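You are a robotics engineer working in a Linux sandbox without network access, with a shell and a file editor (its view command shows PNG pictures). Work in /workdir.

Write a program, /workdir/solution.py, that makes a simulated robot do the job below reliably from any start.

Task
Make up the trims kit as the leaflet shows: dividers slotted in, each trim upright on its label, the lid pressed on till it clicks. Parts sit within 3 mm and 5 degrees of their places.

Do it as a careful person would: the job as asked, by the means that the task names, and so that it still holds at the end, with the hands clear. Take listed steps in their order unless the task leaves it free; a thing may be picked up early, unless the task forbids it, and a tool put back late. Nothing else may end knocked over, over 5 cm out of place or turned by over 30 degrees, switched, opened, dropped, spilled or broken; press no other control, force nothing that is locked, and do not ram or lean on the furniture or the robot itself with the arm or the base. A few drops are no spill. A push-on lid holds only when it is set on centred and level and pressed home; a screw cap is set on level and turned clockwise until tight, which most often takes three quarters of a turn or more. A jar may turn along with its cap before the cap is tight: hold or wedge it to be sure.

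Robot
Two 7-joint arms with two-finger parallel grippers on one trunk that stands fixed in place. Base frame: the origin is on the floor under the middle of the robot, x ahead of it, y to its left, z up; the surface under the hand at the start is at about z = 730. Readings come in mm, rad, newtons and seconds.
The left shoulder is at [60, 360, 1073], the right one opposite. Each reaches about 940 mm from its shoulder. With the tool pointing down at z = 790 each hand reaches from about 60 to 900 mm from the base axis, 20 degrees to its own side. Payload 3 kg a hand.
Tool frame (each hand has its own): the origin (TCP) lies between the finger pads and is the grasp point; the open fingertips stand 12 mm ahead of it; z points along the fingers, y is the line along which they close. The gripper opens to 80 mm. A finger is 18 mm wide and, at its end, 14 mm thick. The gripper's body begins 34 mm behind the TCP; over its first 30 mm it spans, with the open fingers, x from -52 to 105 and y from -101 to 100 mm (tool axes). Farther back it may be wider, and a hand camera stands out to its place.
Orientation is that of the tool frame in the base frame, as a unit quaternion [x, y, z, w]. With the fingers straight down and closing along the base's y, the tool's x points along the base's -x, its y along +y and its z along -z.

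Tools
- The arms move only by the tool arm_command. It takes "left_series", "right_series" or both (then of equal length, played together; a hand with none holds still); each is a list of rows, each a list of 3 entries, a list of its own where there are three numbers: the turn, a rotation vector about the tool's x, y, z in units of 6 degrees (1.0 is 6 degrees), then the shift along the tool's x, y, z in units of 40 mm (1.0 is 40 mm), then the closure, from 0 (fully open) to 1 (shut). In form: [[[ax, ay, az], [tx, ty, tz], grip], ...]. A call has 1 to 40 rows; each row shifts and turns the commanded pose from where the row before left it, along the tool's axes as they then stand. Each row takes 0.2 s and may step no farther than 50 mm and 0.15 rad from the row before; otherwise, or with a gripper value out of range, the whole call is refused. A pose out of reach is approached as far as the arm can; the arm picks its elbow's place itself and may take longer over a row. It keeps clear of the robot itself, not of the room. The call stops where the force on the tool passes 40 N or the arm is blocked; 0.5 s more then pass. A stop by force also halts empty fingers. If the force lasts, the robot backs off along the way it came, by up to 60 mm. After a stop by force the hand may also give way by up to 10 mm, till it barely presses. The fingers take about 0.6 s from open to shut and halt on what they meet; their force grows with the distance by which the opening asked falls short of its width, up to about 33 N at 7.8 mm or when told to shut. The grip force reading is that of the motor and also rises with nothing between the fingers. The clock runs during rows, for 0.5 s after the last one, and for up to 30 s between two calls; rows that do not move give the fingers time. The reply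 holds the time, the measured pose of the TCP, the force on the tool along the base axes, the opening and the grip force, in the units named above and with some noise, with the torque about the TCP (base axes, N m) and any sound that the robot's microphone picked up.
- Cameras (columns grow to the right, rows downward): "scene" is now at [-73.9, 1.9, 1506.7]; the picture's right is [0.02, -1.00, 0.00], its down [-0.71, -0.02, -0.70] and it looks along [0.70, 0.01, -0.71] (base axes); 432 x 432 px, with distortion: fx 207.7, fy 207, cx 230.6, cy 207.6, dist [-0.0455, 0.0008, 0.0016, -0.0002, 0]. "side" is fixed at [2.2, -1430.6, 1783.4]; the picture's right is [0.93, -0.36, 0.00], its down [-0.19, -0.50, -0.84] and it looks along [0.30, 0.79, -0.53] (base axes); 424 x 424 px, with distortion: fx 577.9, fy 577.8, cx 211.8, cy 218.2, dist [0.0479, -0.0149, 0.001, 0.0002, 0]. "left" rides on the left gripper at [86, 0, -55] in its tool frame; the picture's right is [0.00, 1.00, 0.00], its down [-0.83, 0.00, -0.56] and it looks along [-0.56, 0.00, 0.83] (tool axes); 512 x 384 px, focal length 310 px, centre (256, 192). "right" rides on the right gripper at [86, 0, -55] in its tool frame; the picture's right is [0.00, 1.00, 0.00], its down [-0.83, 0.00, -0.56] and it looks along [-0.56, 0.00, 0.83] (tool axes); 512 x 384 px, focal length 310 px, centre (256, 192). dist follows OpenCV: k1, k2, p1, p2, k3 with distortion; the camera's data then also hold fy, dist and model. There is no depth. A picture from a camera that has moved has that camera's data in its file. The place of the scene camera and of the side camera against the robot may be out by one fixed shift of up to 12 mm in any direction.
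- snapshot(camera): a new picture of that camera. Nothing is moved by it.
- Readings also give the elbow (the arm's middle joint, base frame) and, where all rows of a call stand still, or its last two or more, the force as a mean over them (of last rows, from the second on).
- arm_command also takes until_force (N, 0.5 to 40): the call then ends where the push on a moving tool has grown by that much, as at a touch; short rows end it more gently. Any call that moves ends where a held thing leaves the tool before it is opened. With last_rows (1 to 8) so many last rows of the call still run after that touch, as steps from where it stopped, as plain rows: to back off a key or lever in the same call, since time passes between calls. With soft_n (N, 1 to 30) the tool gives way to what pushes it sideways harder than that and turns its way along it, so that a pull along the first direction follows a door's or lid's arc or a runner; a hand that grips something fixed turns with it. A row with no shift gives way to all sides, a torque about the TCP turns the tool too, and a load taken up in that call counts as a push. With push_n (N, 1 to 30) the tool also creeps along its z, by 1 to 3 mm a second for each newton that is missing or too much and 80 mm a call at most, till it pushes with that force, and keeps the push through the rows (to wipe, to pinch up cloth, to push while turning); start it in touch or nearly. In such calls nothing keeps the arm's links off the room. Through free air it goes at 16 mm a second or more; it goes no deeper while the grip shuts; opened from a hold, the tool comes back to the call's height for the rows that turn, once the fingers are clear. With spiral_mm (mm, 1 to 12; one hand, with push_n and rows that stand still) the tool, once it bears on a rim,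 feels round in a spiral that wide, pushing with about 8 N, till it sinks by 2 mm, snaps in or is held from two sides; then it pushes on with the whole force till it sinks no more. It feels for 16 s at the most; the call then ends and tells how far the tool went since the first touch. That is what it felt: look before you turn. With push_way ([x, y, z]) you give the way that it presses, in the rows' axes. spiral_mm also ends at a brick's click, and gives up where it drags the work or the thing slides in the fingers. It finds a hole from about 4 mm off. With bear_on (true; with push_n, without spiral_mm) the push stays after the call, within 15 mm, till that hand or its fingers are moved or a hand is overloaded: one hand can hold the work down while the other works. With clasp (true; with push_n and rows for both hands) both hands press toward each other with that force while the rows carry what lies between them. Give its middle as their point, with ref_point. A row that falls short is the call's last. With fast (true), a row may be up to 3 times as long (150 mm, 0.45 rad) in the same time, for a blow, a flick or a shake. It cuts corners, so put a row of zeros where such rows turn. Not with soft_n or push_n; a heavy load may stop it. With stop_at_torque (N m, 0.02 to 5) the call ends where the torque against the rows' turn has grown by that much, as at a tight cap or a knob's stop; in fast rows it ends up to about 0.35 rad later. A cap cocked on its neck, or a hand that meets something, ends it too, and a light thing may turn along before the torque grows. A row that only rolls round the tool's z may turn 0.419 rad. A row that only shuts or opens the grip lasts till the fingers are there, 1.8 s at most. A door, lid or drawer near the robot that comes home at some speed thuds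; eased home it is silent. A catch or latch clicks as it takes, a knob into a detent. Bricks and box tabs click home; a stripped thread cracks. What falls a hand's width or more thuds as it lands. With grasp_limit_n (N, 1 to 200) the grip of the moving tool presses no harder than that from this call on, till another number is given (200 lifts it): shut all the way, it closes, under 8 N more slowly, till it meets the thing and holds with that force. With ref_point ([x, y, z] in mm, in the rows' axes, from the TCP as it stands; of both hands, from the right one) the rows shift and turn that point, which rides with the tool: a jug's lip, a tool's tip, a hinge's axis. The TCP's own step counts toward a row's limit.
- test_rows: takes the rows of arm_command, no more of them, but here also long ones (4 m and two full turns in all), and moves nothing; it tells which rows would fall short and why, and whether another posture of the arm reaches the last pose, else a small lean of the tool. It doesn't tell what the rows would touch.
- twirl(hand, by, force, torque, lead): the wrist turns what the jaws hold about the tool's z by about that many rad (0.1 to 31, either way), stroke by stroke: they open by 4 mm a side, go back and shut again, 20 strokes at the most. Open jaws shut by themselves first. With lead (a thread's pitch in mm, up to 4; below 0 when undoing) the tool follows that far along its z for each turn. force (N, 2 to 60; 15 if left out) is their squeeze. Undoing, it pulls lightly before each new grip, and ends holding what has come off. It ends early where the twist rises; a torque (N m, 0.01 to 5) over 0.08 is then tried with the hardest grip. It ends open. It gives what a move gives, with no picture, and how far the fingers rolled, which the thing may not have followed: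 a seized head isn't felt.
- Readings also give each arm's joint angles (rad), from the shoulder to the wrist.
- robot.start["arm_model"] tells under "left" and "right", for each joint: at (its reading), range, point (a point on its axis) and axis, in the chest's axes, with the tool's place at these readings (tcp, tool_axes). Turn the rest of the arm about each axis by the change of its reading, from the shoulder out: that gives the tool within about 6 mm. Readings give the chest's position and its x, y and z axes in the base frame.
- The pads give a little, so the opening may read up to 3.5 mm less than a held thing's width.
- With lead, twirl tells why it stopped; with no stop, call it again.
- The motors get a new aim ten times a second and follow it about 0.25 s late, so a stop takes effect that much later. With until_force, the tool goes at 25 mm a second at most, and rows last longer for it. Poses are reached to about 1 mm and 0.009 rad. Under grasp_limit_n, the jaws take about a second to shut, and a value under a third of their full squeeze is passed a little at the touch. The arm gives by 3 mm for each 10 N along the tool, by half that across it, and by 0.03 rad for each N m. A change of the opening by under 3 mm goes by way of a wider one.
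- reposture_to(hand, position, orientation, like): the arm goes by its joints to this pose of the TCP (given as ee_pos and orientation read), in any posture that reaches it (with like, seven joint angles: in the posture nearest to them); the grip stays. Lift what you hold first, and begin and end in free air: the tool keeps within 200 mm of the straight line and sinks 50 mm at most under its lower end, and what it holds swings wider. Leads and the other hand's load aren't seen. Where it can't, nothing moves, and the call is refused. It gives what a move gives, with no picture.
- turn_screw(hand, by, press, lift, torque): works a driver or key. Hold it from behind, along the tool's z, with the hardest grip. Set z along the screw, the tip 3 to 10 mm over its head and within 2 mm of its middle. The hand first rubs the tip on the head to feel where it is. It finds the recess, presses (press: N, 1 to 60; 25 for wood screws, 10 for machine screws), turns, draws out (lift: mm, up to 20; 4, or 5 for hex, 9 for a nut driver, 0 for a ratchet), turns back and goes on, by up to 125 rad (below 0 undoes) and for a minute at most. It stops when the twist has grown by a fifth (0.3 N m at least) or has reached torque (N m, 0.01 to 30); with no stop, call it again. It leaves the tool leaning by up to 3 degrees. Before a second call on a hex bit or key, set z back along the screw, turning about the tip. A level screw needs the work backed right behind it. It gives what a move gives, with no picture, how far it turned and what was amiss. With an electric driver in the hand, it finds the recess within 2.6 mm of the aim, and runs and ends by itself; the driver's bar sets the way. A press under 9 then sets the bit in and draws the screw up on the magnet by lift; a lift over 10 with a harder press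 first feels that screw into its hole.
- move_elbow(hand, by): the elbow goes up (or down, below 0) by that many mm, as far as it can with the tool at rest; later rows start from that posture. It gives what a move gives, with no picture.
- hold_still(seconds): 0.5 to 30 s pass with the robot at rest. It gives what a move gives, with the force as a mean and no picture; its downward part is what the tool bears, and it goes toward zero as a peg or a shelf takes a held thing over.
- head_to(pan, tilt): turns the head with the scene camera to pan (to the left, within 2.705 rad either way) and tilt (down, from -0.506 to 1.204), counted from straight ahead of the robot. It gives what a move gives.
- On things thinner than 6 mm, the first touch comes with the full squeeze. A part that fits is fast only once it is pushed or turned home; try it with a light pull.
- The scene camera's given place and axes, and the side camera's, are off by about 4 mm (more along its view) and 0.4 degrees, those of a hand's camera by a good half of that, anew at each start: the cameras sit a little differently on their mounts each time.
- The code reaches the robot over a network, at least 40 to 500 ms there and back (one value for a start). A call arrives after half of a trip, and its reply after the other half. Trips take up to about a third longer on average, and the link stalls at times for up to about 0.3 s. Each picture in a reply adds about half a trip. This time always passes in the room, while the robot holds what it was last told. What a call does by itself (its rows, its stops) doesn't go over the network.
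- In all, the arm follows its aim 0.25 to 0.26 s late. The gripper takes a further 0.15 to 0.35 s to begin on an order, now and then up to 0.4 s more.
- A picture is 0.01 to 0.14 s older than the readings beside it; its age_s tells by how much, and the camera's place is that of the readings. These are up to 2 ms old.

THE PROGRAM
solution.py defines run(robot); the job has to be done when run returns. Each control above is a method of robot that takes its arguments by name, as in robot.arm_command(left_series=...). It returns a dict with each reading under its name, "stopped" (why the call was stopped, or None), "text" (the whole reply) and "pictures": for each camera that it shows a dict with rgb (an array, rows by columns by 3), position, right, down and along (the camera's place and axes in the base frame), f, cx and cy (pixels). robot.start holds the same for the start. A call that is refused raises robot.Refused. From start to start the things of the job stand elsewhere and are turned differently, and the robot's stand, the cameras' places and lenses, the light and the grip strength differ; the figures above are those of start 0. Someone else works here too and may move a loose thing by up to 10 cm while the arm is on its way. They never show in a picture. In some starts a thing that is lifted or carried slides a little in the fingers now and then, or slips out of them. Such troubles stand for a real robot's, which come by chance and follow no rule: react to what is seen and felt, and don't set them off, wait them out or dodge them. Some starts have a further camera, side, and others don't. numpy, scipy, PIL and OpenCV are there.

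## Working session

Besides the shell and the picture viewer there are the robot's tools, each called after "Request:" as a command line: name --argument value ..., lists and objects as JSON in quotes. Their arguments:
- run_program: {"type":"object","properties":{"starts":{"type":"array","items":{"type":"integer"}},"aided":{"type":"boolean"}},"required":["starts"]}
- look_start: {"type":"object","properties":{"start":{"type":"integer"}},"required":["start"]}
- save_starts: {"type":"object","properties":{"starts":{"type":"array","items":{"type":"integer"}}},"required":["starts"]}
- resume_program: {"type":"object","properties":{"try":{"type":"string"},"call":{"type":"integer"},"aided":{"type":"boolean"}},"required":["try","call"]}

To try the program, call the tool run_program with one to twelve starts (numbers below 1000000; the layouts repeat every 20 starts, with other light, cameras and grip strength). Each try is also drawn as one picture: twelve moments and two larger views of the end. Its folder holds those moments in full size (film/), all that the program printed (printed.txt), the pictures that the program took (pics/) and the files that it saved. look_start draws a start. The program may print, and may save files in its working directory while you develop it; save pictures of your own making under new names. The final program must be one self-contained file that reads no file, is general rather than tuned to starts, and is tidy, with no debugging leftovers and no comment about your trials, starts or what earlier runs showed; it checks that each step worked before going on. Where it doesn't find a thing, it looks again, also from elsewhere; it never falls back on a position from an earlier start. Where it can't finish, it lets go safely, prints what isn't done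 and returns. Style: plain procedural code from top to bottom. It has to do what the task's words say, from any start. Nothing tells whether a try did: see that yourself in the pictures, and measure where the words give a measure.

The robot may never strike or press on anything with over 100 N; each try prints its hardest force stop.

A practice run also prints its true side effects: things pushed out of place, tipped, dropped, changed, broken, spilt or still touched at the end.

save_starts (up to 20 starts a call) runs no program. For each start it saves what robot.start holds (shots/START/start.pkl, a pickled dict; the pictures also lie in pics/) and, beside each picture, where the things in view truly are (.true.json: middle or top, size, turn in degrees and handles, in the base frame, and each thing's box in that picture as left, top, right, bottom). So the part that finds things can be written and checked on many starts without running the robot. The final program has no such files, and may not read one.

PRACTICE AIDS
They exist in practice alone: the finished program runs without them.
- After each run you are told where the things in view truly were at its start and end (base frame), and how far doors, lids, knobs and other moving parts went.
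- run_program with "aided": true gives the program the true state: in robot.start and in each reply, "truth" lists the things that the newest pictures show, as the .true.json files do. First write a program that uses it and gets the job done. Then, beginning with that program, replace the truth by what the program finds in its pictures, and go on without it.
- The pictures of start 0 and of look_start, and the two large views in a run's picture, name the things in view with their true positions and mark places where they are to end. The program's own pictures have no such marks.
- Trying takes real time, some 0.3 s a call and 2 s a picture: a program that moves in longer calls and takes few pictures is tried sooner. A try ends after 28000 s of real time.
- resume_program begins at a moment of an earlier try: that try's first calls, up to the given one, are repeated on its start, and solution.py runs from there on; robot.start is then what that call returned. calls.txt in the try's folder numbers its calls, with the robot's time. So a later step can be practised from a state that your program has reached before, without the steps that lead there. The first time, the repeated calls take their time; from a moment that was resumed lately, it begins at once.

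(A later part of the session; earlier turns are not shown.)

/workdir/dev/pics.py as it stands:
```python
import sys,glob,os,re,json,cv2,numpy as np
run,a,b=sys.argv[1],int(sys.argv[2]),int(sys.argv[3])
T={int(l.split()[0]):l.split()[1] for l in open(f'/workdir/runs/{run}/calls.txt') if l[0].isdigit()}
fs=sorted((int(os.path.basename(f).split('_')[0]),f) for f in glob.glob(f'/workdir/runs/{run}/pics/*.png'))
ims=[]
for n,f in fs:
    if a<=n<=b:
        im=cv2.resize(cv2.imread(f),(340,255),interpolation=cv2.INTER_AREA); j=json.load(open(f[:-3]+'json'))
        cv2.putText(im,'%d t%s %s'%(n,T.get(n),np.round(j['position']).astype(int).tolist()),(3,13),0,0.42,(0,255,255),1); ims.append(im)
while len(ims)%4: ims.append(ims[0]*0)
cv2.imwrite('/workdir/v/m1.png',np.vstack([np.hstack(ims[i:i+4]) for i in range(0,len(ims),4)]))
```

```bash
cd /workdir && cat src/1_motion.py src/5_handling.py
```

```text
"""Make up the trims kit: slot the dividers in, stand each trim on its label and press the lid on."""
from contextlib import suppress
from itertools import product
from types import SimpleNamespace

import cv2
import numpy as np
from scipy.optimize import least_squares
from scipy.spatial.transform import Rotation

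cv2.setNumThreads(1)

# Lengths are in mm. A pose is a place and a 3 x 3 rotation, in the base frame unless said otherwise.
X, Y, Z = np.eye(3)
CHANCE = np.random.default_rng(0)
TABLE = 730.0
HANDS = ("left", "right")
SIDE = {"left": 1, "right": -1}
TIP = 12.5
DOWN = np.diag([-1.0, 1.0, -1.0])
PARKED = {hand: np.array([420.0, 520.0 * SIDE[hand], 970.0]) for hand in HANDS}
PARKED_JOINTS = [-0.42, -0.3, 0.0, 2.6, 0.0, 0.85, -0.42]
CAMERA_PLACE = np.array([86.0, 0.0, -55.0])
CAMERA_AXES = np.array([[0, 1, 0], [-0.8262, 0, -0.5634], [-0.5634, 0, 0.8262]])


class Mishap(Exception):
    """A step went wrong; it may be tried again."""


# ---------------------------------------------------------------- moving the arms

def rotation(vector):
    return Rotation.from_rotvec(vector).as_matrix()


def rotvec(R):
    return Rotation.from_matrix(R).as_rotvec()


def turned(axis, degrees):
    return rotation(np.multiply.outer(np.radians(degrees), axis))


def degrees_between(R, other):
    return np.degrees(np.arccos(np.clip(((R * other).sum(axis=(-2, -1)) - 1) / 2, -1, 1)))


def attitude(yaw, lean=(0.0, 0.0)):
    """The tool pointing down, turned about the vertical and then leant about a level axis; in radians."""
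    return rotation([lean[0], lean[1], 0]) @ rotation(yaw * Z) @ DOWN


def yaw_and_lean(R):
    up = -R[..., 2]
    lean = np.cross(Z, up) / np.sinc(np.arccos(up[..., 2:].clip(-1, 1)) / np.pi)
    flat = rotation(-lean) @ R @ DOWN
    return np.arctan2(flat[..., 1, 0], flat[..., 0, 0]), lean[..., :2]


def shoulder(hand):
    return np.array([60.0, 360.0 * SIDE[hand], 1073.0])


def easy_yaw(hand, p):
    """The yaw that leaves the wrist in the middle of its travel."""
    out = p - shoulder(hand)
    return np.arctan2(out[..., 1], out[..., 0]) - SIDE[hand] * np.pi / 4


def twist(hand, p, R):
    return (yaw_and_lean(R)[0] - easy_yaw(hand, p) + np.pi) % (2 * np.pi) - np.pi


def within_reach(hand, p, R, spare=0.0):
    back = shoulder(hand) - p + 207 * R[..., 2]
    along = (back * R[..., 2]).sum(axis=-1)
    stretch = np.hypot(np.sqrt((back ** 2).sum(axis=-1) - along ** 2) - 88, along)
    return (stretch < 706 - spare) & (stretch > 240) & (np.abs(twist(hand, p, R)) < np.radians(146))


def tool(job, hand):
    return np.array(job.reply[hand + "_ee_pos"], float), Rotation.from_quat(job.reply[hand + "_orientation"]).as_matrix()


def gap_of(job, hand):
    return job.reply[hand + "_finger_gap"]


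def line(hand, start, goal, step=35.0, turn=0.135):
    """Poses along a straight line, easing in and out, that turn the wrist the way that it has room to go."""
    (yaw0, lean0), (yaw1, lean1) = ((easy_yaw(hand, p) + twist(hand, p, R), yaw_and_lean(R)[1]) for p, R in (start, goal))
    shift = goal[0] - start[0]
    count = int(max(np.linalg.norm(shift) / step, np.hypot(yaw1 - yaw0, 1.1 * np.linalg.norm(lean1 - lean0)) / turn)) + 1
    shares = np.r_[0.4, np.ones(count), 0.5, 0.15] if count > 2 else np.ones(count)
    return [(start[0] + s * shift, attitude(yaw0 + s * (yaw1 - yaw0), lean0 + s * (lean1 - lean0)))
            for s in np.cumsum(shares) / shares.sum()]


def rows_for(job, hand, poses):
    return [[(np.degrees(rotvec(R0.T @ R1)) / 6).tolist(), (R0.T @ (p1 - p0) / 40).tolist(), job.grip[hand]]
            for (p0, R0), (p1, R1) in zip([tool(job, hand)] + poses, poses)]


def play(job, paths, **options):
    """Run each hand along its poses. False if the options' feeling for a touch ended the move."""
    series = {hand: rows_for(job, hand, poses) for hand, poses in paths.items()}
    count = max(len(rows) for rows in series.values())
    for hand, rows in series.items():
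        rows += [[[0, 0, 0], [0, 0, 0], job.grip[hand]]] * (count - len(rows))
    for first in range(0, count, 40):
        job.reply = job.robot.arm_command(**{hand + "_series": rows[first:first + 40] for hand, rows in series.items()}, **options)
        job.clicked |= any(word in job.reply["text"].partition("heard")[2] for word in ("snap", "click"))
        check_load(job)
        if job.reply["stopped"] and options:
            return False
        if job.reply["stopped"]:
            raise Mishap(job.reply["stopped"])
    return True


def check_load(job):
    """Notice when the fingers have lost what they held; it is then looked for a little way back along the carry."""
    load = job.load
    if load and gap_of(job, load.hand) < 0.5 * load.width:
        job.load = None
        (here, R), thing = tool(job, load.hand), load.thing
        back = (load.plan.p - here)[:2]
        thing.p = np.r_[here[:2] + back * 80 / max(80, np.linalg.norm(back)), TABLE + thing.half[2]]
        thing.R, thing.rests, thing.lost = R @ load.R, thing.rests_after_fall, True
        with suppress(Mishap):
            set_gap(job, load.hand, load.width)
        raise Mishap(f"the {thing.name} slipped out of the fingers")


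def glide(job, hand, p, R, step=25.0, **options):
    return play(job, {hand: line(hand, tool(job, hand), (p, R), step)}, **options)


def shift(job, hand, by, step=20.0, **options):
    p, R = tool(job, hand)
    return glide(job, hand, p + by, R, step, **options)


def steer(job, hand, p, R, **options):
    """Go to a near pose and take out what the arm is then still off by."""
    for _ in range(4):
        here = tool(job, hand)
        if np.linalg.norm(p - here[0]) < 0.45 and degrees_between(R, here[1]) < 0.25:
            break
        if not glide(job, hand, p, R, 5.0 if options else 15.0, **options):
            return False
    return True


def set_gap(job, hand, gap):
    grip = float(np.clip(1 - gap / 80, 0, 1))
    if grip != job.grip[hand]:
        job.grip[hand] = grip
        play(job, {hand: [tool(job, hand)]})


def arm_can(job, hand, poses):
    """Ask the robot whether the hand can go through these poses from where it is."""
    take_turn(job, hand)
    path = [step for a, b in zip([tool(job, hand)] + poses, poses) for step in line(hand, a, b, 400.0, 1.2)]
    return "fall short" not in job.robot.test_rows(**{hand + "_series": rows_for(job, hand, path)})["text"]


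# ---------------------------------------------------------------- picking up and putting down

HOVER = 55.0
# A grasp may span a thing's height, feel on for what it lies on, and lead straight to the case or to the other hand.
USUAL = dict(endwise=False, sink=0.0, direct=False, to_hand_over=False)


def nearest_hand(thing):
    return "left" if thing.p is not None and thing.p[1] > 0 else "right"


def best_plan(job, options, hands, obstacles):
    """The cheapest option that a hand can reach, from a hover behind it, without touching anything; a place that has failed costs more."""
    if not options:
        return None
    places, turns, gaps, sinks, cost = (np.array([getattr(option, key) for option in options]) for key in ("p", "R", "gap", "sink", "cost"))
    sunk = places + sinks[:, None] / 2 * turns[..., 2]
    cost = cost + sum(120 * (np.linalg.norm((places - miss)[:, :2], axis=1) < 11) for miss in job.misses)
    reach = np.array([[hand in option.hands for option in options] & within_reach(hand, places, turns)
                      & within_reach(hand, places - HOVER * turns[..., 2], turns) for hand in hands])
    room = np.zeros(len(options))
    for gap in np.unique(gaps):
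        some = np.flatnonzero((gaps == gap) & reach.any(axis=0))
        room[some] = np.minimum(clearance(obstacles, np.concatenate(finger_blocks(gap, pitch=8.0)), places[some], turns[some]),
                                clearance(obstacles, BODY, sunk[some], turns[some]))
    cost = np.array([cost - 2 * room.clip(0, 14) + 0.06 * degrees_between(turns, tool(job, hand)[1]) + 12 * (hand != job.busy)
                     + 4 * np.abs(twist(hand, places, turns)) + 15 * ~within_reach(hand, places, turns, 20) for hand in hands])
    cost[~(reach & (room > 2))] = np.inf
    for _ in range(12):
        h, i = np.unravel_index(cost.argmin(), cost.shape)
        if np.isinf(cost[h, i]):
            break
        if arm_can(job, hands[h], [(places[i] - HOVER * turns[i][:, 2], turns[i]), (places[i], turns[i])]):
            options[i].hand = hands[h]
            return options[i]
        cost[h, (degrees_between(turns, turns[i]) < 12) & (np.linalg.norm(places - places[i], axis=1) < 70)] = np.inf
    return None


def option(p, R, gap, cost=0.0, hands=HANDS, **more):
    return SimpleNamespace(p=p, R=R, gap=gap, cost=cost, hands=hands, **{**USUAL, **more})


def hover_over(job, thing, grasps):
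    """Choose a grasp and hover behind it until a fresh look finds the thing where that grasp expects it; None if there is no grasp."""
    last = None
    for _ in range(7):
        if thing.lost or thing.p is None:
            find_again(job, nearest_hand(thing), thing)
            last = None
        plan = best_plan(job, grasps(job, thing), HANDS, standing_about(job, thing))
        if not plan:
            return None
        if last and last.hand == plan.hand and np.linalg.norm(plan.p - last.p) < 14 and degrees_between(plan.R, last.R) < 20:
            return plan
        travel(job, plan.hand, plan.p - HOVER * plan.R[:, 2], plan.R)
        set_gap(job, plan.hand, plan.gap)
        thing.lost = not recognise(job, thing, [look(job, plan.hand, thing)])
        last = plan
    raise Mishap(f"the {thing.name} could not be pinned down")


def close_on(job, thing, plan):
    """From the hover, close the fingers on the thing; the result tells how it sits in the hand."""
    hand, back = plan.hand, -HOVER * plan.R[:, 2]
    width = 2 * thing.half[2] if plan.endwise else thing.width
    set_gap(job, hand, plan.gap)
    glide(job, hand, plan.p + 0.65 * back, plan.R)
    if not steer(job, hand, plan.p, plan.R, until_force=4) and np.linalg.norm(tool(job, hand)[0] - plan.p) > 2.5:
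        job.misses.append(plan.p)
        shift(job, hand, back)
        raise Mishap(f"the fingers met something on the way to the {thing.name}")
    if plan.sink:
        shift(job, hand, plan.sink * plan.R[:, 2], 1.5, until_force=3)
    set_gap(job, hand, 0)
    if not max(0.5 * width, width - 4.5) < gap_of(job, hand) < width + 2:
        job.misses.append(plan.p)
        set_gap(job, hand, plan.gap)
        shift(job, hand, back)
        raise Mishap(f"the fingers did not close on the {thing.name}")
    p, R = tool(job, hand)
    held = R.T @ thing.R
    if not plan.endwise:
        held = turned(Y, np.degrees(np.arctan2(-held[0, 2], -held[2, 2]))) @ DOWN @ turned(Z, 180 * (held[1, 1] < 0))
    return SimpleNamespace(hand=hand, thing=thing, p=R.T @ (thing.p - p) * (1, 0, 1), R=held, width=width, plan=plan)


def grasp(job, thing, plan):
    job.load = close_on(job, thing, plan)
    shift(job, plan.hand, 12 * Z, 4.0)


def feel_load(job, view):
    """Measure from the picture how a trim really sits between the fingers."""
    load = job.load
    if not load.thing.shape.turned:
        return
    p, R = view.tool
    views = [prepare(job, view, load.thing)]
    fits = [polish(views, load.thing.shape, (p + R @ load.p, R @ load.R), (1.5 * loose, 0.3, 1.5 * loose, 0, 2.5 * loose, 0), R,
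                   (3, 3, 2, 2, 2, 2) + (1,) * 7) for loose in (0.4, 1.5, 3.5)]
    fit = max(fits, key=lambda one: one.merit + 0.08 * (one is fits[0]))
    seen_p, seen_R = R.T @ (fit.p - p), R.T @ fit.R
    if fit.edges > 0.3 and (np.linalg.norm(seen_p - load.p) > 2.5 or degrees_between(seen_R, load.R) > 3):
        load.p, load.R = seen_p, seen_R
    if load.thing.groove and load.plan.direct and groove_at_top(views, load.thing, fit.p, fit.R) < -0.15:
        load.R = load.R @ turned(X, 180)


def let_go(job, gap):
    """Ease off any push, open the fingers, note where the thing is left and draw back along the tool."""
    load, job.load = job.load, None
    p, R = tool(job, load.hand)
    load.thing.p, load.thing.R = p + R @ load.p, R @ load.R
    push = job.reply[load.hand + "_force"][2]
    if push > 8:
        shift(job, load.hand, 0.25 * push * Z, 3.0, until_force=40)
    set_gap(job, load.hand, gap)
    start = tool(job, load.hand)
    clear, hover = ((start[0] - far * R[:, 2], R) for far in (21, HOVER))
    play(job, {load.hand: line(load.hand, start, clear, 6.0) + line(load.hand, clear, hover, 20.0)})


def put_back(job):
    """Set the load down where it was taken from."""
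    plan = job.load.plan
    travel(job, plan.hand, plan.p + 45 * Z, plan.R)
    if steer(job, plan.hand, plan.p + 16 * Z, plan.R, until_force=6):
        glide(job, plan.hand, plan.p - 3 * Z, plan.R, 5.0, until_force=6)
    let_go(job, plan.gap)


def free_spots(job, hands):
    """Bare places on the table within easy reach of one of these hands, each with what speaks against it."""
    spots = np.array([(x, y, TABLE + 10) for x in range(370, 700, 30) for y in range(-390, 421, 30)])
    room = np.min([distance_to(other, spots) for other in standing_about(job)], axis=0)
    easy = np.any([np.linalg.norm((spots - shoulder(hand))[:, :2], axis=1) < 680 for hand in hands], axis=0)
    cost = 0.1 * np.linalg.norm(spots - job.case.p, axis=1) + 0.03 * np.linalg.norm(spots - tool(job, job.load.hand)[0], axis=1) - room.clip(0, 90)
    cost += sum(40 * (np.linalg.norm(spots - stop, axis=1) < 50) for stop in job.load.thing.stops)
    ranked = [(spots[i], cost[i]) for i in np.argsort(cost) if easy[i] and room[i] > 35]
    return [(spot, cost) for spot, cost in ranked[:70] if min(wood_share(job.survey, spot, radius) for radius in (15, 45)) > 0.75]


def set_down(job, ways, takers):
    """Put the load on a free spot in one of those ways, so that one of the takers can take it up afresh."""
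    hand, thing = job.load.hand, job.load.thing
    shift(job, hand, 40 * Z)
    feel_load(job, photograph(job, hand))
    spots = [one for one in free_spots(job, takers) if within_reach(hand, one[0], attitude(easy_yaw(hand, one[0])), 30)]
    for _ in range(4):
        plan = best_plan(job, ways(job, thing, spots[:12]), [hand], standing_about(job))
        if not plan:
            break
        travel(job, hand, plan.p + 25 * Z - 45 * plan.R[:, 2], plan.R)
        view = photograph(job, hand)
        feel_load(job, view)
        if wood_share([prepare(job, view)], plan.spot, 28 if thing.shape.turned else 65) > 0.7:
            glide(job, hand, plan.p + 12 * Z, plan.R)
            glide(job, hand, plan.p - 5 * Z, plan.R, 2.5, until_force=2.5)
            thing.stops.append(plan.spot)
            return let_go(job, plan.gap)
        spots = [one for one in spots if np.linalg.norm(one[0] - plan.spot) > 70]
    put_back(job)
    raise Mishap(f"there is no room to set the {thing.name} down")


def hover_over_case(job, tool_poses):
    """Carry the load over the case until a fresh look finds the case unmoved; then the tool pose to aim for."""
    load = job.load
    for _ in range(5):
        poses = [pose for pose in tool_poses() if within_reach(load.hand, *pose)]
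        if not poses:
            put_back(job)
            raise Mishap("the case has got out of reach")
        p, R = min(poses, key=lambda pose: abs(twist(load.hand, *pose) - 0.5 * twist(load.hand, *tool(job, load.hand))))
        lowest = (hand_points(gap_of(job, load.hand), load) @ R[2]).min()
        travel(job, load.hand, np.r_[p[:2], RIM + 12 - lowest], R)
        view = photograph(job, load.hand)
        feel_load(job, view)
        if not recognise(job, job.case, [prepare(job, view)]):
            find_again(job, load.hand, job.case)
            continue
        aim = min(tool_poses(), key=lambda pose: degrees_between(pose[1], R))
        if np.linalg.norm((aim[0] - p)[:2]) < 10 and degrees_between(aim[1], R) < 5:
            return aim
    raise Mishap("the case could not be pinned down")


def poses_to_set(job, x, y, z, yaw):
    """The two tool poses that put the load level at that place of the case, either way round."""
    turns = [job.case.R @ turned(Z, yaw + half_turn) @ job.load.R.T for half_turn in (0, 180)]
    return [(in_case(job, x, y, z) - R @ job.load.p, R) for R in turns]


def feel_for_seat(job):
    """Bear down lightly with the load and circle until it drops in."""
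    hand = job.load.hand
    p, R = tool(job, hand)
    play(job, {hand: [(p, R)] * 2}, push_n=9, spiral_mm=8, push_way=(R.T @ -Z).tolist())


def fingertips_onto(job, hand, top, force, yaws=(0, 90, 180, 270)):
    """Bring the shut fingers straight down on a point until they push with that force; the height where they stop."""
    turns = [job.case.R @ turned(Z, yaw) @ DOWN for yaw in yaws]
    R = min(turns, key=lambda R: degrees_between(R, tool(job, hand)[1]) + 360 * ~within_reach(hand, top + TIP * Z, R))
    travel(job, hand, np.r_[top[:2], RIM + HOVER], R)
    set_gap(job, hand, 0)
    steer(job, hand, np.r_[top[:2], max(top[2], DIVIDER_TOP) + TIP + 9], R, until_force=5)
    glide(job, hand, top + (TIP - 8) * Z, R, 3.0, until_force=force)
    return tool(job, hand)[0][2] - TIP
```

```bash
cd /workdir && sed -n 196,305p runs/054_start213/calls.txt | awk '{printf "%s:%s:%s  ", $1,$2,substr($4,1,4)} END{print ""}'; python3 dev/pics.py 054_start213 198 300
```

```text
196:339.9:arm_  197:341.3:arm_  198:343.7:arm_  199:343.8:snap  200:344.3:test  201:346.9:arm_  202:347.9:arm_  203:348.0:snap  204:348.4:test  205:349.1:arm_  206:351.9:arm_  207:352.7:arm_  208:353.5:arm_  209:354.3:arm_  210:356.0:arm_  211:358.0:arm_  212:359.8:arm_  213:359.9:snap  214:360.4:test  215:364.4:arm_  216:364.4:snap  217:366.5:arm_  218:368.7:arm_  219:369.7:arm_  220:372.1:arm_  221:372.3:test  222:375.7:arm_  223:377.0:arm_  224:377.1:snap  225:377.4:test  226:378.2:arm_  227:381.0:arm_  228:381.8:arm_  229:382.6:arm_  230:383.4:arm_  231:385.1:arm_  232:387.1:arm_  233:388.8:arm_  234:388.9:snap  235:389.8:test  236:395.6:arm_  237:395.7:snap  238:397.8:arm_  239:400.1:arm_  240:401.3:arm_  241:403.7:arm_  242:405.1:test  243:408.3:arm_  244:409.8:arm_  245:409.9:snap  246:412.1:test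  247:415.5:arm_  248:415.6:snap  249:418.0:test  250:418.8:arm_  251:421.6:arm_  252:422.4:arm_  253:423.2:arm_  254:423.9:arm_  255:425.7:arm_  256:427.6:arm_  257:431.6:arm_  258:431.7:snap  259:434.6:arm_  260:435.4:arm_  261:436.2:arm_  262:438.4:arm_  263:439.2:arm_  264:440.0:arm_  265:440.8:arm_  266:442.2:arm_  267:444.6:arm_  268:444.6:snap  269:447.4:test  270:450.2:arm_  271:451.4:arm_  272:451.5:snap  273:454.3:test  274:455.1:arm_  275:457.9:arm_  276:458.7:arm_  277:459.5:arm_  278:460.3:arm_  279:461.3:arm_  280:463.8:test  281:466.0:arm_  282:467.2:arm_  283:467.2:snap  284:470.0:test  285:470.8:arm_  286:473.4:arm_  287:474.1:arm_  288:474.9:arm_  289:475.7:arm_  290:477.1:arm_  291:479.1:arm_  292:484.5:arm_  293:484.6:snap  294:487.5:arm_  295:488.3:arm_  296:489.2:arm_  297:490.0:arm_  298:492.2:arm_  299:493.0:arm_  300:493.9:arm_  301:494.6:arm_  302:495.9:arm_  303:498.4:arm_  304:498.4:snap  305:500.2:test  
```

View /workdir/v/m1.png

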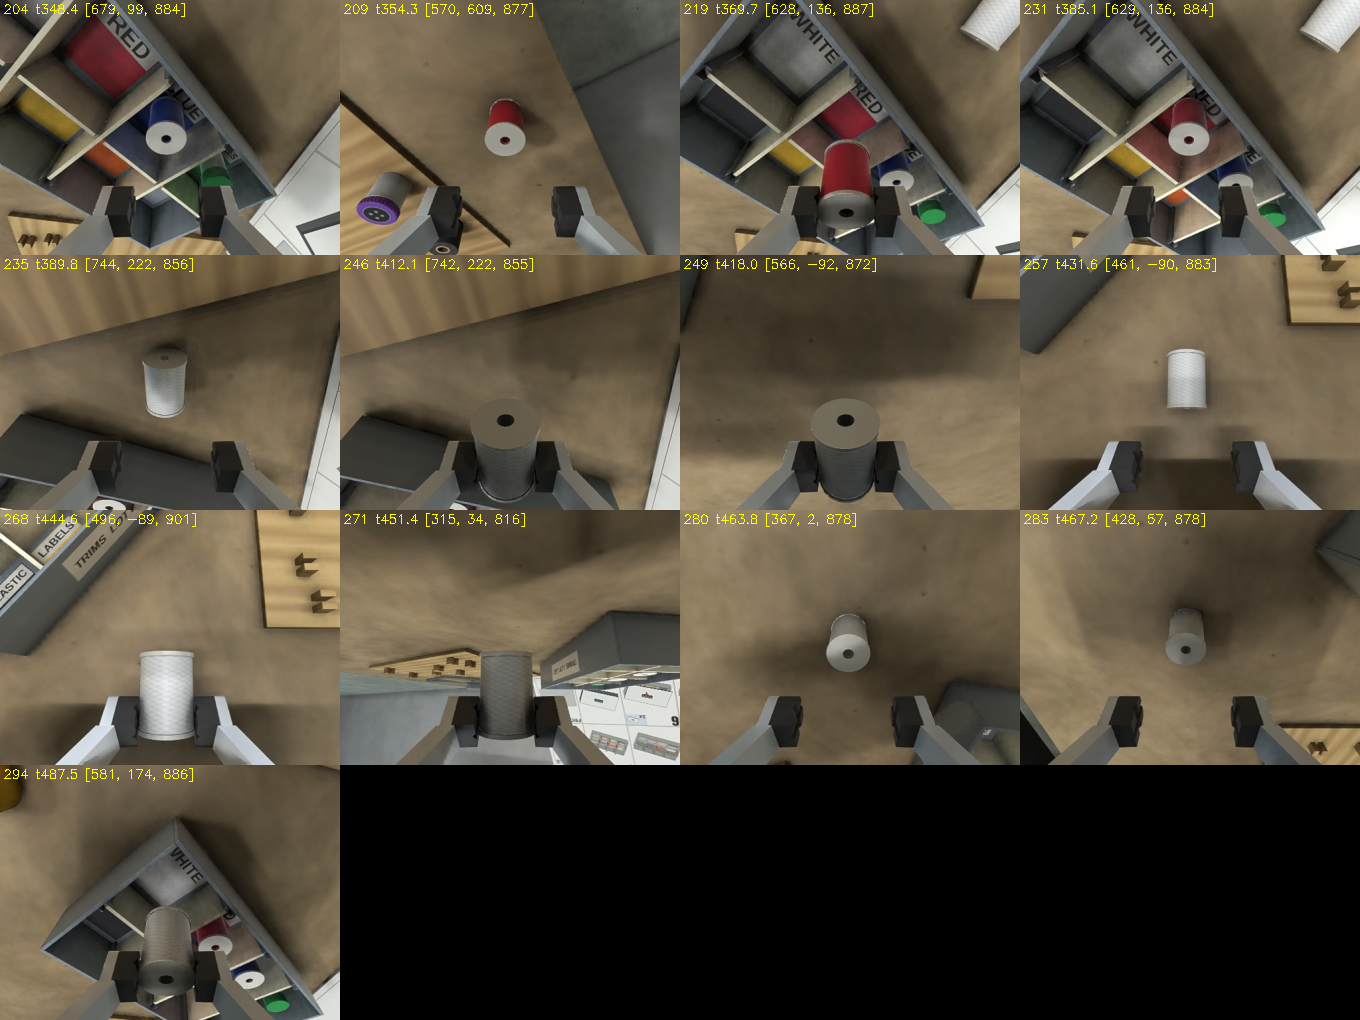

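```bash
cd /workdir && sed -n 36,130p runs/054_start214/calls.txt | awk '{printf "%s:%s:%s  ", $1,$2,substr($4,1,4)} END{print ""}'; python3 dev/pics.py 054_start214 52 125; cp v/m1.png v/m214.png; echo; sed -n 30,95p runs/054_start210/calls.txt | awk '{printf "%s:%s:%s  ", $1,$2,substr($4,1,4)} END{print ""}'; python3 dev/pics.py 054_start210 36 90; cp v/m1.png v/m210.png
```

```text
36:59.3:test  37:63.5:arm_  38:63.8:snap  39:94.3:test  40:99.5:arm_  41:101.4:arm_  42:101.7:snap  43:102.2:test  44:108.7:arm_  45:110.0:arm_  46:115.2:arm_  47:116.3:arm_  48:118.3:arm_  49:118.5:snap  50:119.0:test  51:122.4:arm_  52:123.5:arm_  53:123.7:snap  54:124.2:test  55:125.3:arm_  56:128.2:arm_  57:129.1:arm_  58:130.1:arm_  59:131.0:arm_  60:132.2:arm_  61:134.3:arm_  62:138.3:arm_  63:138.5:snap  64:139.7:arm_  65:142.4:arm_  66:144.6:arm_  67:146.9:arm_  68:148.0:arm_  69:150.2:arm_  70:152.8:arm_  71:156.8:arm_  72:157.0:snap  73:161.1:arm_  74:164.1:arm_  75:164.4:snap  76:165.9:arm_  77:168.6:arm_  78:170.7:arm_  79:173.1:arm_  80:174.2:arm_  81:176.3:arm_  82:178.8:arm_  83:182.8:arm_  84:183.0:snap  85:187.1:arm_  86:190.1:arm_  87:190.4:snap  88:191.9:arm_  89:194.6:arm_  90:196.8:arm_  91:199.2:arm_  92:200.1:arm_  93:203.3:arm_  94:205.6:arm_  95:208.2:arm_  96:208.4:test  97:211.6:arm_  98:212.7:arm_  99:213.0:snap  100:213.4:test  101:214.3:arm_  102:217.3:arm_  103:218.3:arm_  104:219.2:arm_  105:220.4:arm_  106:222.7:arm_  107:228.0:arm_  108:228.2:snap  109:230.1:arm_  110:232.8:arm_  111:234.8:arm_  112:237.1:arm_  113:240.1:arm_  114:241.4:arm_  115:244.0:arm_  116:244.2:test  117:247.6:arm_  118:248.9:arm_  119:249.2:snap  120:249.7:test  121:250.7:arm_  122:253.6:arm_  123:254.5:arm_  124:255.9:arm_  125:258.0:arm_  126:264.5:arm_  127:264.8:snap  128:266.2:arm_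  129:269.0:arm_  130:271.0:arm_  

30:49.1:test  31:53.0:arm_  32:53.2:snap  33:53.8:test  34:57.9:arm_  35:58.2:snap  36:58.7:test  37:62.8:arm_  38:63.1:snap  39:93.4:test  40:97.6:arm_  41:99.5:arm_  42:99.7:snap  43:100.3:test  44:101.2:arm_  45:104.0:arm_  46:104.9:arm_  47:105.9:arm_  48:106.9:arm_  49:108.2:arm_  50:110.4:arm_  51:114.3:arm_  52:114.5:snap  53:115.8:arm_  54:118.5:arm_  55:120.5:arm_  56:122.6:arm_  57:123.9:arm_  58:126.1:arm_  59:131.6:arm_  60:135.5:arm_  61:135.8:snap  62:140.0:arm_  63:142.6:arm_  64:142.8:snap  65:144.3:arm_  66:147.1:arm_  67:149.1:arm_  68:151.2:arm_  69:154.2:arm_  70:155.6:arm_  71:158.2:arm_  72:158.5:test  73:163.2:arm_  74:164.4:arm_  75:164.7:snap  76:165.1:test  77:166.1:arm_  78:168.8:arm_  79:169.8:arm_  80:170.7:arm_  81:171.7:arm_  82:173.0:arm_  83:175.3:arm_  84:181.2:arm_  85:181.5:snap  86:183.1:arm_  87:186.0:arm_  88:188.0:arm_  89:190.0:arm_  90:190.9:arm_  91:193.9:arm_  92:195.3:arm_  93:197.9:arm_  94:198.1:test  95:201.9:arm_  
```

View /workdir/v/m214.png

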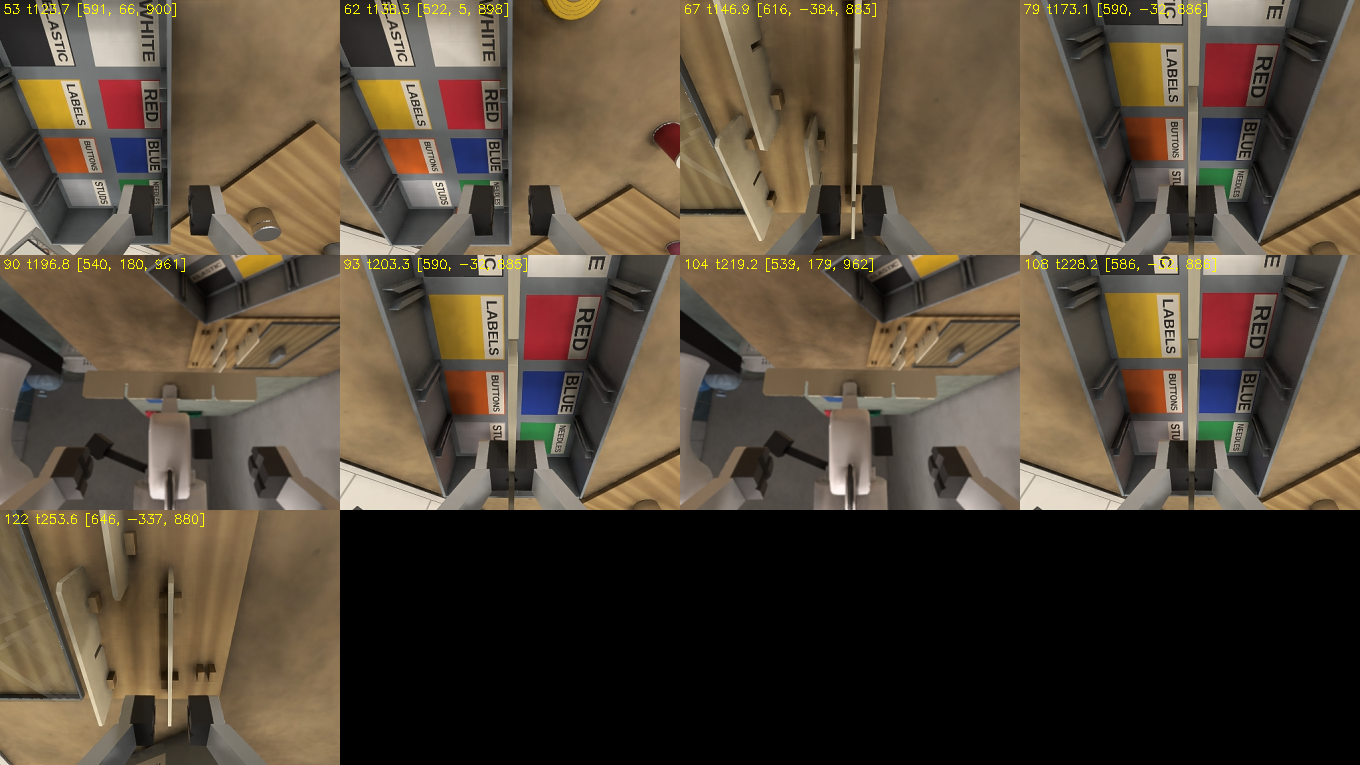

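View /workdir/v/m210.png

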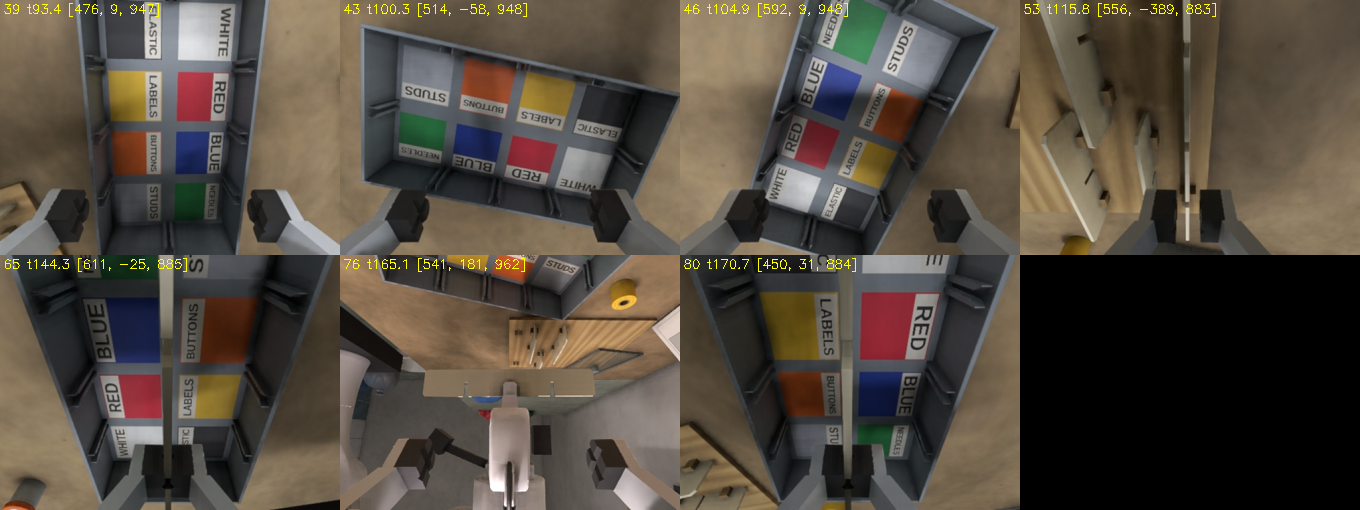

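```bash
cd /workdir && cmp solution.py backup/final_054.py && echo same && grep -nE '#|"""' solution.py | sed -n 1,110p | cut -c1-170 | grep -v -- "-----"; grep -nE "print\(|import |open\(|sleep" solution.py
```

```text
same
1:"""Make up the trims kit: slot the dividers in, stand each trim on its label and press the lid on."""
13:# Lengths are in mm. A pose is a place and a 3 x 3 rotation, in the base frame unless said otherwise.
28:    """A step went wrong; it may be tried again."""
50:    """The tool pointing down, turned about the vertical and then leant about a level axis; in radians."""
66:    """The yaw that leaves the wrist in the middle of its travel."""
91:    """Poses along a straight line, easing in and out, that turn the wrist the way that it has room to go."""
106:    """Run each hand along its poses. False if the options' feeling for a touch ended the move."""
123:    """Notice when the fingers have lost what they held; it is then looked for a little way back along the carry."""
146:    """Go to a near pose and take out what the arm is then still off by."""
164:    """Ask the robot whether the hand can go through these poses from where it is."""
172:# Tones in log units: brightness against the picture, how far that may stray, red over green, blue over yellow.
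180:# An upright face is darker than a level one and takes colour from the table.
182:# To save memory, a picture's maps are kept as whole numbers, so many to 1.0, and poses are matched in batches.
188:    """Marks along a straight edge: place, direction and the normals of the two faces that meet there."""
196:    """The four edges of a level rectangle, seen from the side of `top` or from outside."""
215:    """Edge marks, and spots of (place, normal, tone); a turned part always shows the camera its +x side.
218:    The model comes with a sketch of itself that has fewer marks, for quick rough matching, and that with a rougher one."""
223:    # How soon a mark counts as its face turns to the camera; a round end seen edge on is just a line.
241:    """At each pixel, how clearly an edge runs there, as a vector at twice the angle of the edge's normal."""
265:    """A copy of the view with the picture's tones, with the wood's as the yardstick, and its edges."""
273:    """A copy of the view, ready for matching, in which convex things, given by their corners, count as unseen."""
283:    """From 0 to 1; a tone may vary more in how full it is than in its hue."""
293:    """How well samples of the edge field agree with edges that run that way in the picture."""
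298:    """For each of many poses: how well the model's edges and its tones agree with the views, and how much is seen."""
331:    """The best pose near `pose`, by an evolving random search; `spread` is in mm and degrees along and about `frame`."""
358:# The places in the dividers' rack, from the middle of its board; the long one comes first.
360:# In the leaflet's order: the trim, its make, its colour, and the column and row of its label.
366:# Radius, height, height of the cap, radii of the foot, the body and the top face, and circles drawn on that face.
373:    """`rests` lists how it can lie: the tilt about its y axis in degrees and the height of its middle."""
415:    """The case as it looks with dividers in these slots."""
432:    """A divider as it looks from any side, for when it has been dropped."""
446:    """`notches` are those in its top edge; a divider with none has one from below."""
456:        # Marks set crosswise count against a fit whose top edges run on past its end.
487:    """How far the points lie outside the thing, in mm; below zero inside it."""
501:    """The views whose frame the thing at p reaches into."""
515:    """The fit again, with the thing held to that tilt and its middle to that height."""
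525:    """For each of some heights, the likeliest pose of the lid with its handle on the same sight line and a side or end propped up."""
540:    """The likeliest poses of the trim near the same sight line: on end, and lying with its top to each of four sides."""
553:    """A fit on the level, and a second one if the thing looks likelier farther along its length, where its edges repeat."""
563:    """Fits of the thing near the given pose; those in which it has only slid, or rests flat, count for more."""
589:    """Where the sight lines through these pixels come down among the things on the table."""
595:    """Poses that put some spot of the thing onto a pixel of its tone."""
618:    """Whether two poses of a thing are too far from each other to be the same find."""
623:    """How much of a circle round p looks like bare wood, in the view that shows most of it so."""
634:    """Along how much of the trim's outline, where that is in sight, the views show an edge."""
648:    """Whether the thing can be at p: at a height where it may rest, and not within another thing."""
656:    """Where the thing may be in these views, away from the other things."""
687:    """Poses of a dropped divider, within reach of its last place, that lay a long side along some edge in the view."""
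711:    """The best fit of a divider that may lie anyhow: many guesses improve side by side, and the worse ones fall away."""
740:    """Points on the surface of a box; just its corners unless a pitch is given."""
759:    """Points on the hand and on what it holds, in the tool frame."""
768:    """The things outside the case whose place is known, other than these and the one in the hand."""
775:    """The things about, with the hollow case, the lid and the racks' posts as their parts; a finger may graze a post by so much."""
787:    """For each tool pose, how far the points stay from the table and the things."""
799:    """The shortest wanted shift along the table that takes the points no closer to the others than the margin, or than they are."""
809:    """One hand works at a time; the other one gets out of its way."""
816:    """Go up, across above everything and down to the pose, with room for a load held off its middle to swing down."""
839:    """Take the hand aside and, if its elbow has wandered round, give the arm its easy posture again."""
850:    """Give the view its camera's place, from the tool's pose and the camera's mount as far as it is known."""
865:    """Make the picture ready for matching, without the fingers, their load and trims that may hide the target."""
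881:    """Pictures of the whole table from both hands."""
900:    """A picture of the target from about that far, with the wrist turned and the sight line slanted by about so many degrees."""
919:    """Whether the fit is good, and no trim of the same make has tones that suit it better; `doubt` is what its tones may fall short."""
927:    """How far p lies beyond the nearest board's edge, below zero over the board, and the way out across that edge."""
937:    """False if the fit has the lid cut into the case, or a trim tilted or at the wrong height where it has only one level to rest on."""
948:    """By how much more the views show the tin's groove near its top than near its foot."""
953:    """Whether a fit has taken the trim's foot for its top. A lying tin shows that by its groove, a standing one does not.
955:    Of two like ends the top is the same as before, else the one away from a board that the trim toppled off, else the nearer one."""
965:    """Whether a fit has the case end for end. It stands the same way round as before, unless its labels clearly say otherwise."""
971:    """Where the thing may be in these views, away from the known things that it cannot stand on."""
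978:    """Bring the thing's pose up to date from these views, wherever it is in them; False if it isn't there."""
989:        # One view leaves the lid's height and tilt unsure, so earlier ones count too while it has not moved.
1004:    """Look for a thing that isn't where it was: round its last place, all over the table, and closely at the likeliest find."""
1023:    """The fit of a dropped divider that lies in the open or, half hidden, has fallen some way into a slot; else None."""
1036:    """Find a dropped divider in views from three sides: round its last place, the case and the likeliest find on the whole table."""
1052:    """Work out how each camera sits on its hand, from how the case appears in these views; False if they do not agree."""
1080:    """Survey the table, take the likeliest find for the case, and calibrate the cameras on it from several sides."""
1094:    """Whether the survey shows the divider at that place of a rack on one of the boards."""
1105:    """Find everything on the table in the latest survey, the plainest things first."""
1120:# A grasp may span a thing's height, feel on for what it lies on, and lead straight to the case or to the other hand.
1129:    """The cheapest option that a hand can reach, from a hover behind it, without touching anything; a place that has failed costs more."""
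1161:    """Choose a grasp and hover behind it until a fresh look finds the thing where that grasp expects it; None if there is no grasp."""
1180:    """From the hover, close the fingers on the thing; the result tells how it sits in the hand."""
1210:    """Measure from the picture how a trim really sits between the fingers."""
1227:    """Ease off any push, open the fingers, note where the thing is left and draw back along the tool."""
1241:    """Set the load down where it was taken from."""
1250:    """Bare places on the table within easy reach of one of these hands, each with what speaks against it."""
1261:    """Put the load on a free spot in one of those ways, so that one of the takers can take it up afresh."""
1284:    """Carry the load over the case until a fresh look finds the case unmoved; then the tool pose to aim for."""
1306:    """The two tool poses that put the load level at that place of the case, either way round."""
1312:    """Bear down lightly with the load and circle until it drops in."""
1319:    """Bring the shut fingers straight down on a point until they push with that force; the height where they stop."""
1332:    """Whether, with the case shifted so, some hand reaches every cell, and the hand by the rack every slot."""
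1348:    """Slide the case by its rim, the shortest free way, to where all of it is in reach and it is well clear of that thing."""
1373:    """Take the thing. Where no grasp seems free, see afresh what stands about it, and slide the case if that is in the way."""
1404:    """From above; a short one a little off its middle, so that the fingers miss the long one that it crosses."""
1416:    """Grasps of a dropped divider by its two long edges; one near an end leaves room for the other hand to take it."""
1427:    """Grasps of a dropped divider by a long edge; one on the top edge, not too near an end, leads straight to the slot."""
1439:    """Grasps from all sides of a divider that lies anyhow."""
1451:    """Tool poses that lay the held divider on a spot, or stand it there so aslant that it falls flat."""
1466:    """Hold the spanned divider aslant in front of the robot, for the other hand to take it by its top edge."""
1492:    """Drag a divider that lies flat, with the fingertips on its face, to where a hand can span it; False if there is no way."""
2:from contextlib import suppress
3:from itertools import product
4:from types import SimpleNamespace
6:import cv2
7:import numpy as np
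8:from scipy.optimize import least_squares
9:from scipy.spatial.transform import Rotation
1879:            print(f"{mishap}; trying again")
1903:            print(f"While taking the hand clear: {mishap}")
1916:        print(f"Stopping: {mishap}")
1919:    print("Not done: " + "; ".join(job.faults) if job.faults else "The kit is made up and the lid has clicked on.")
```

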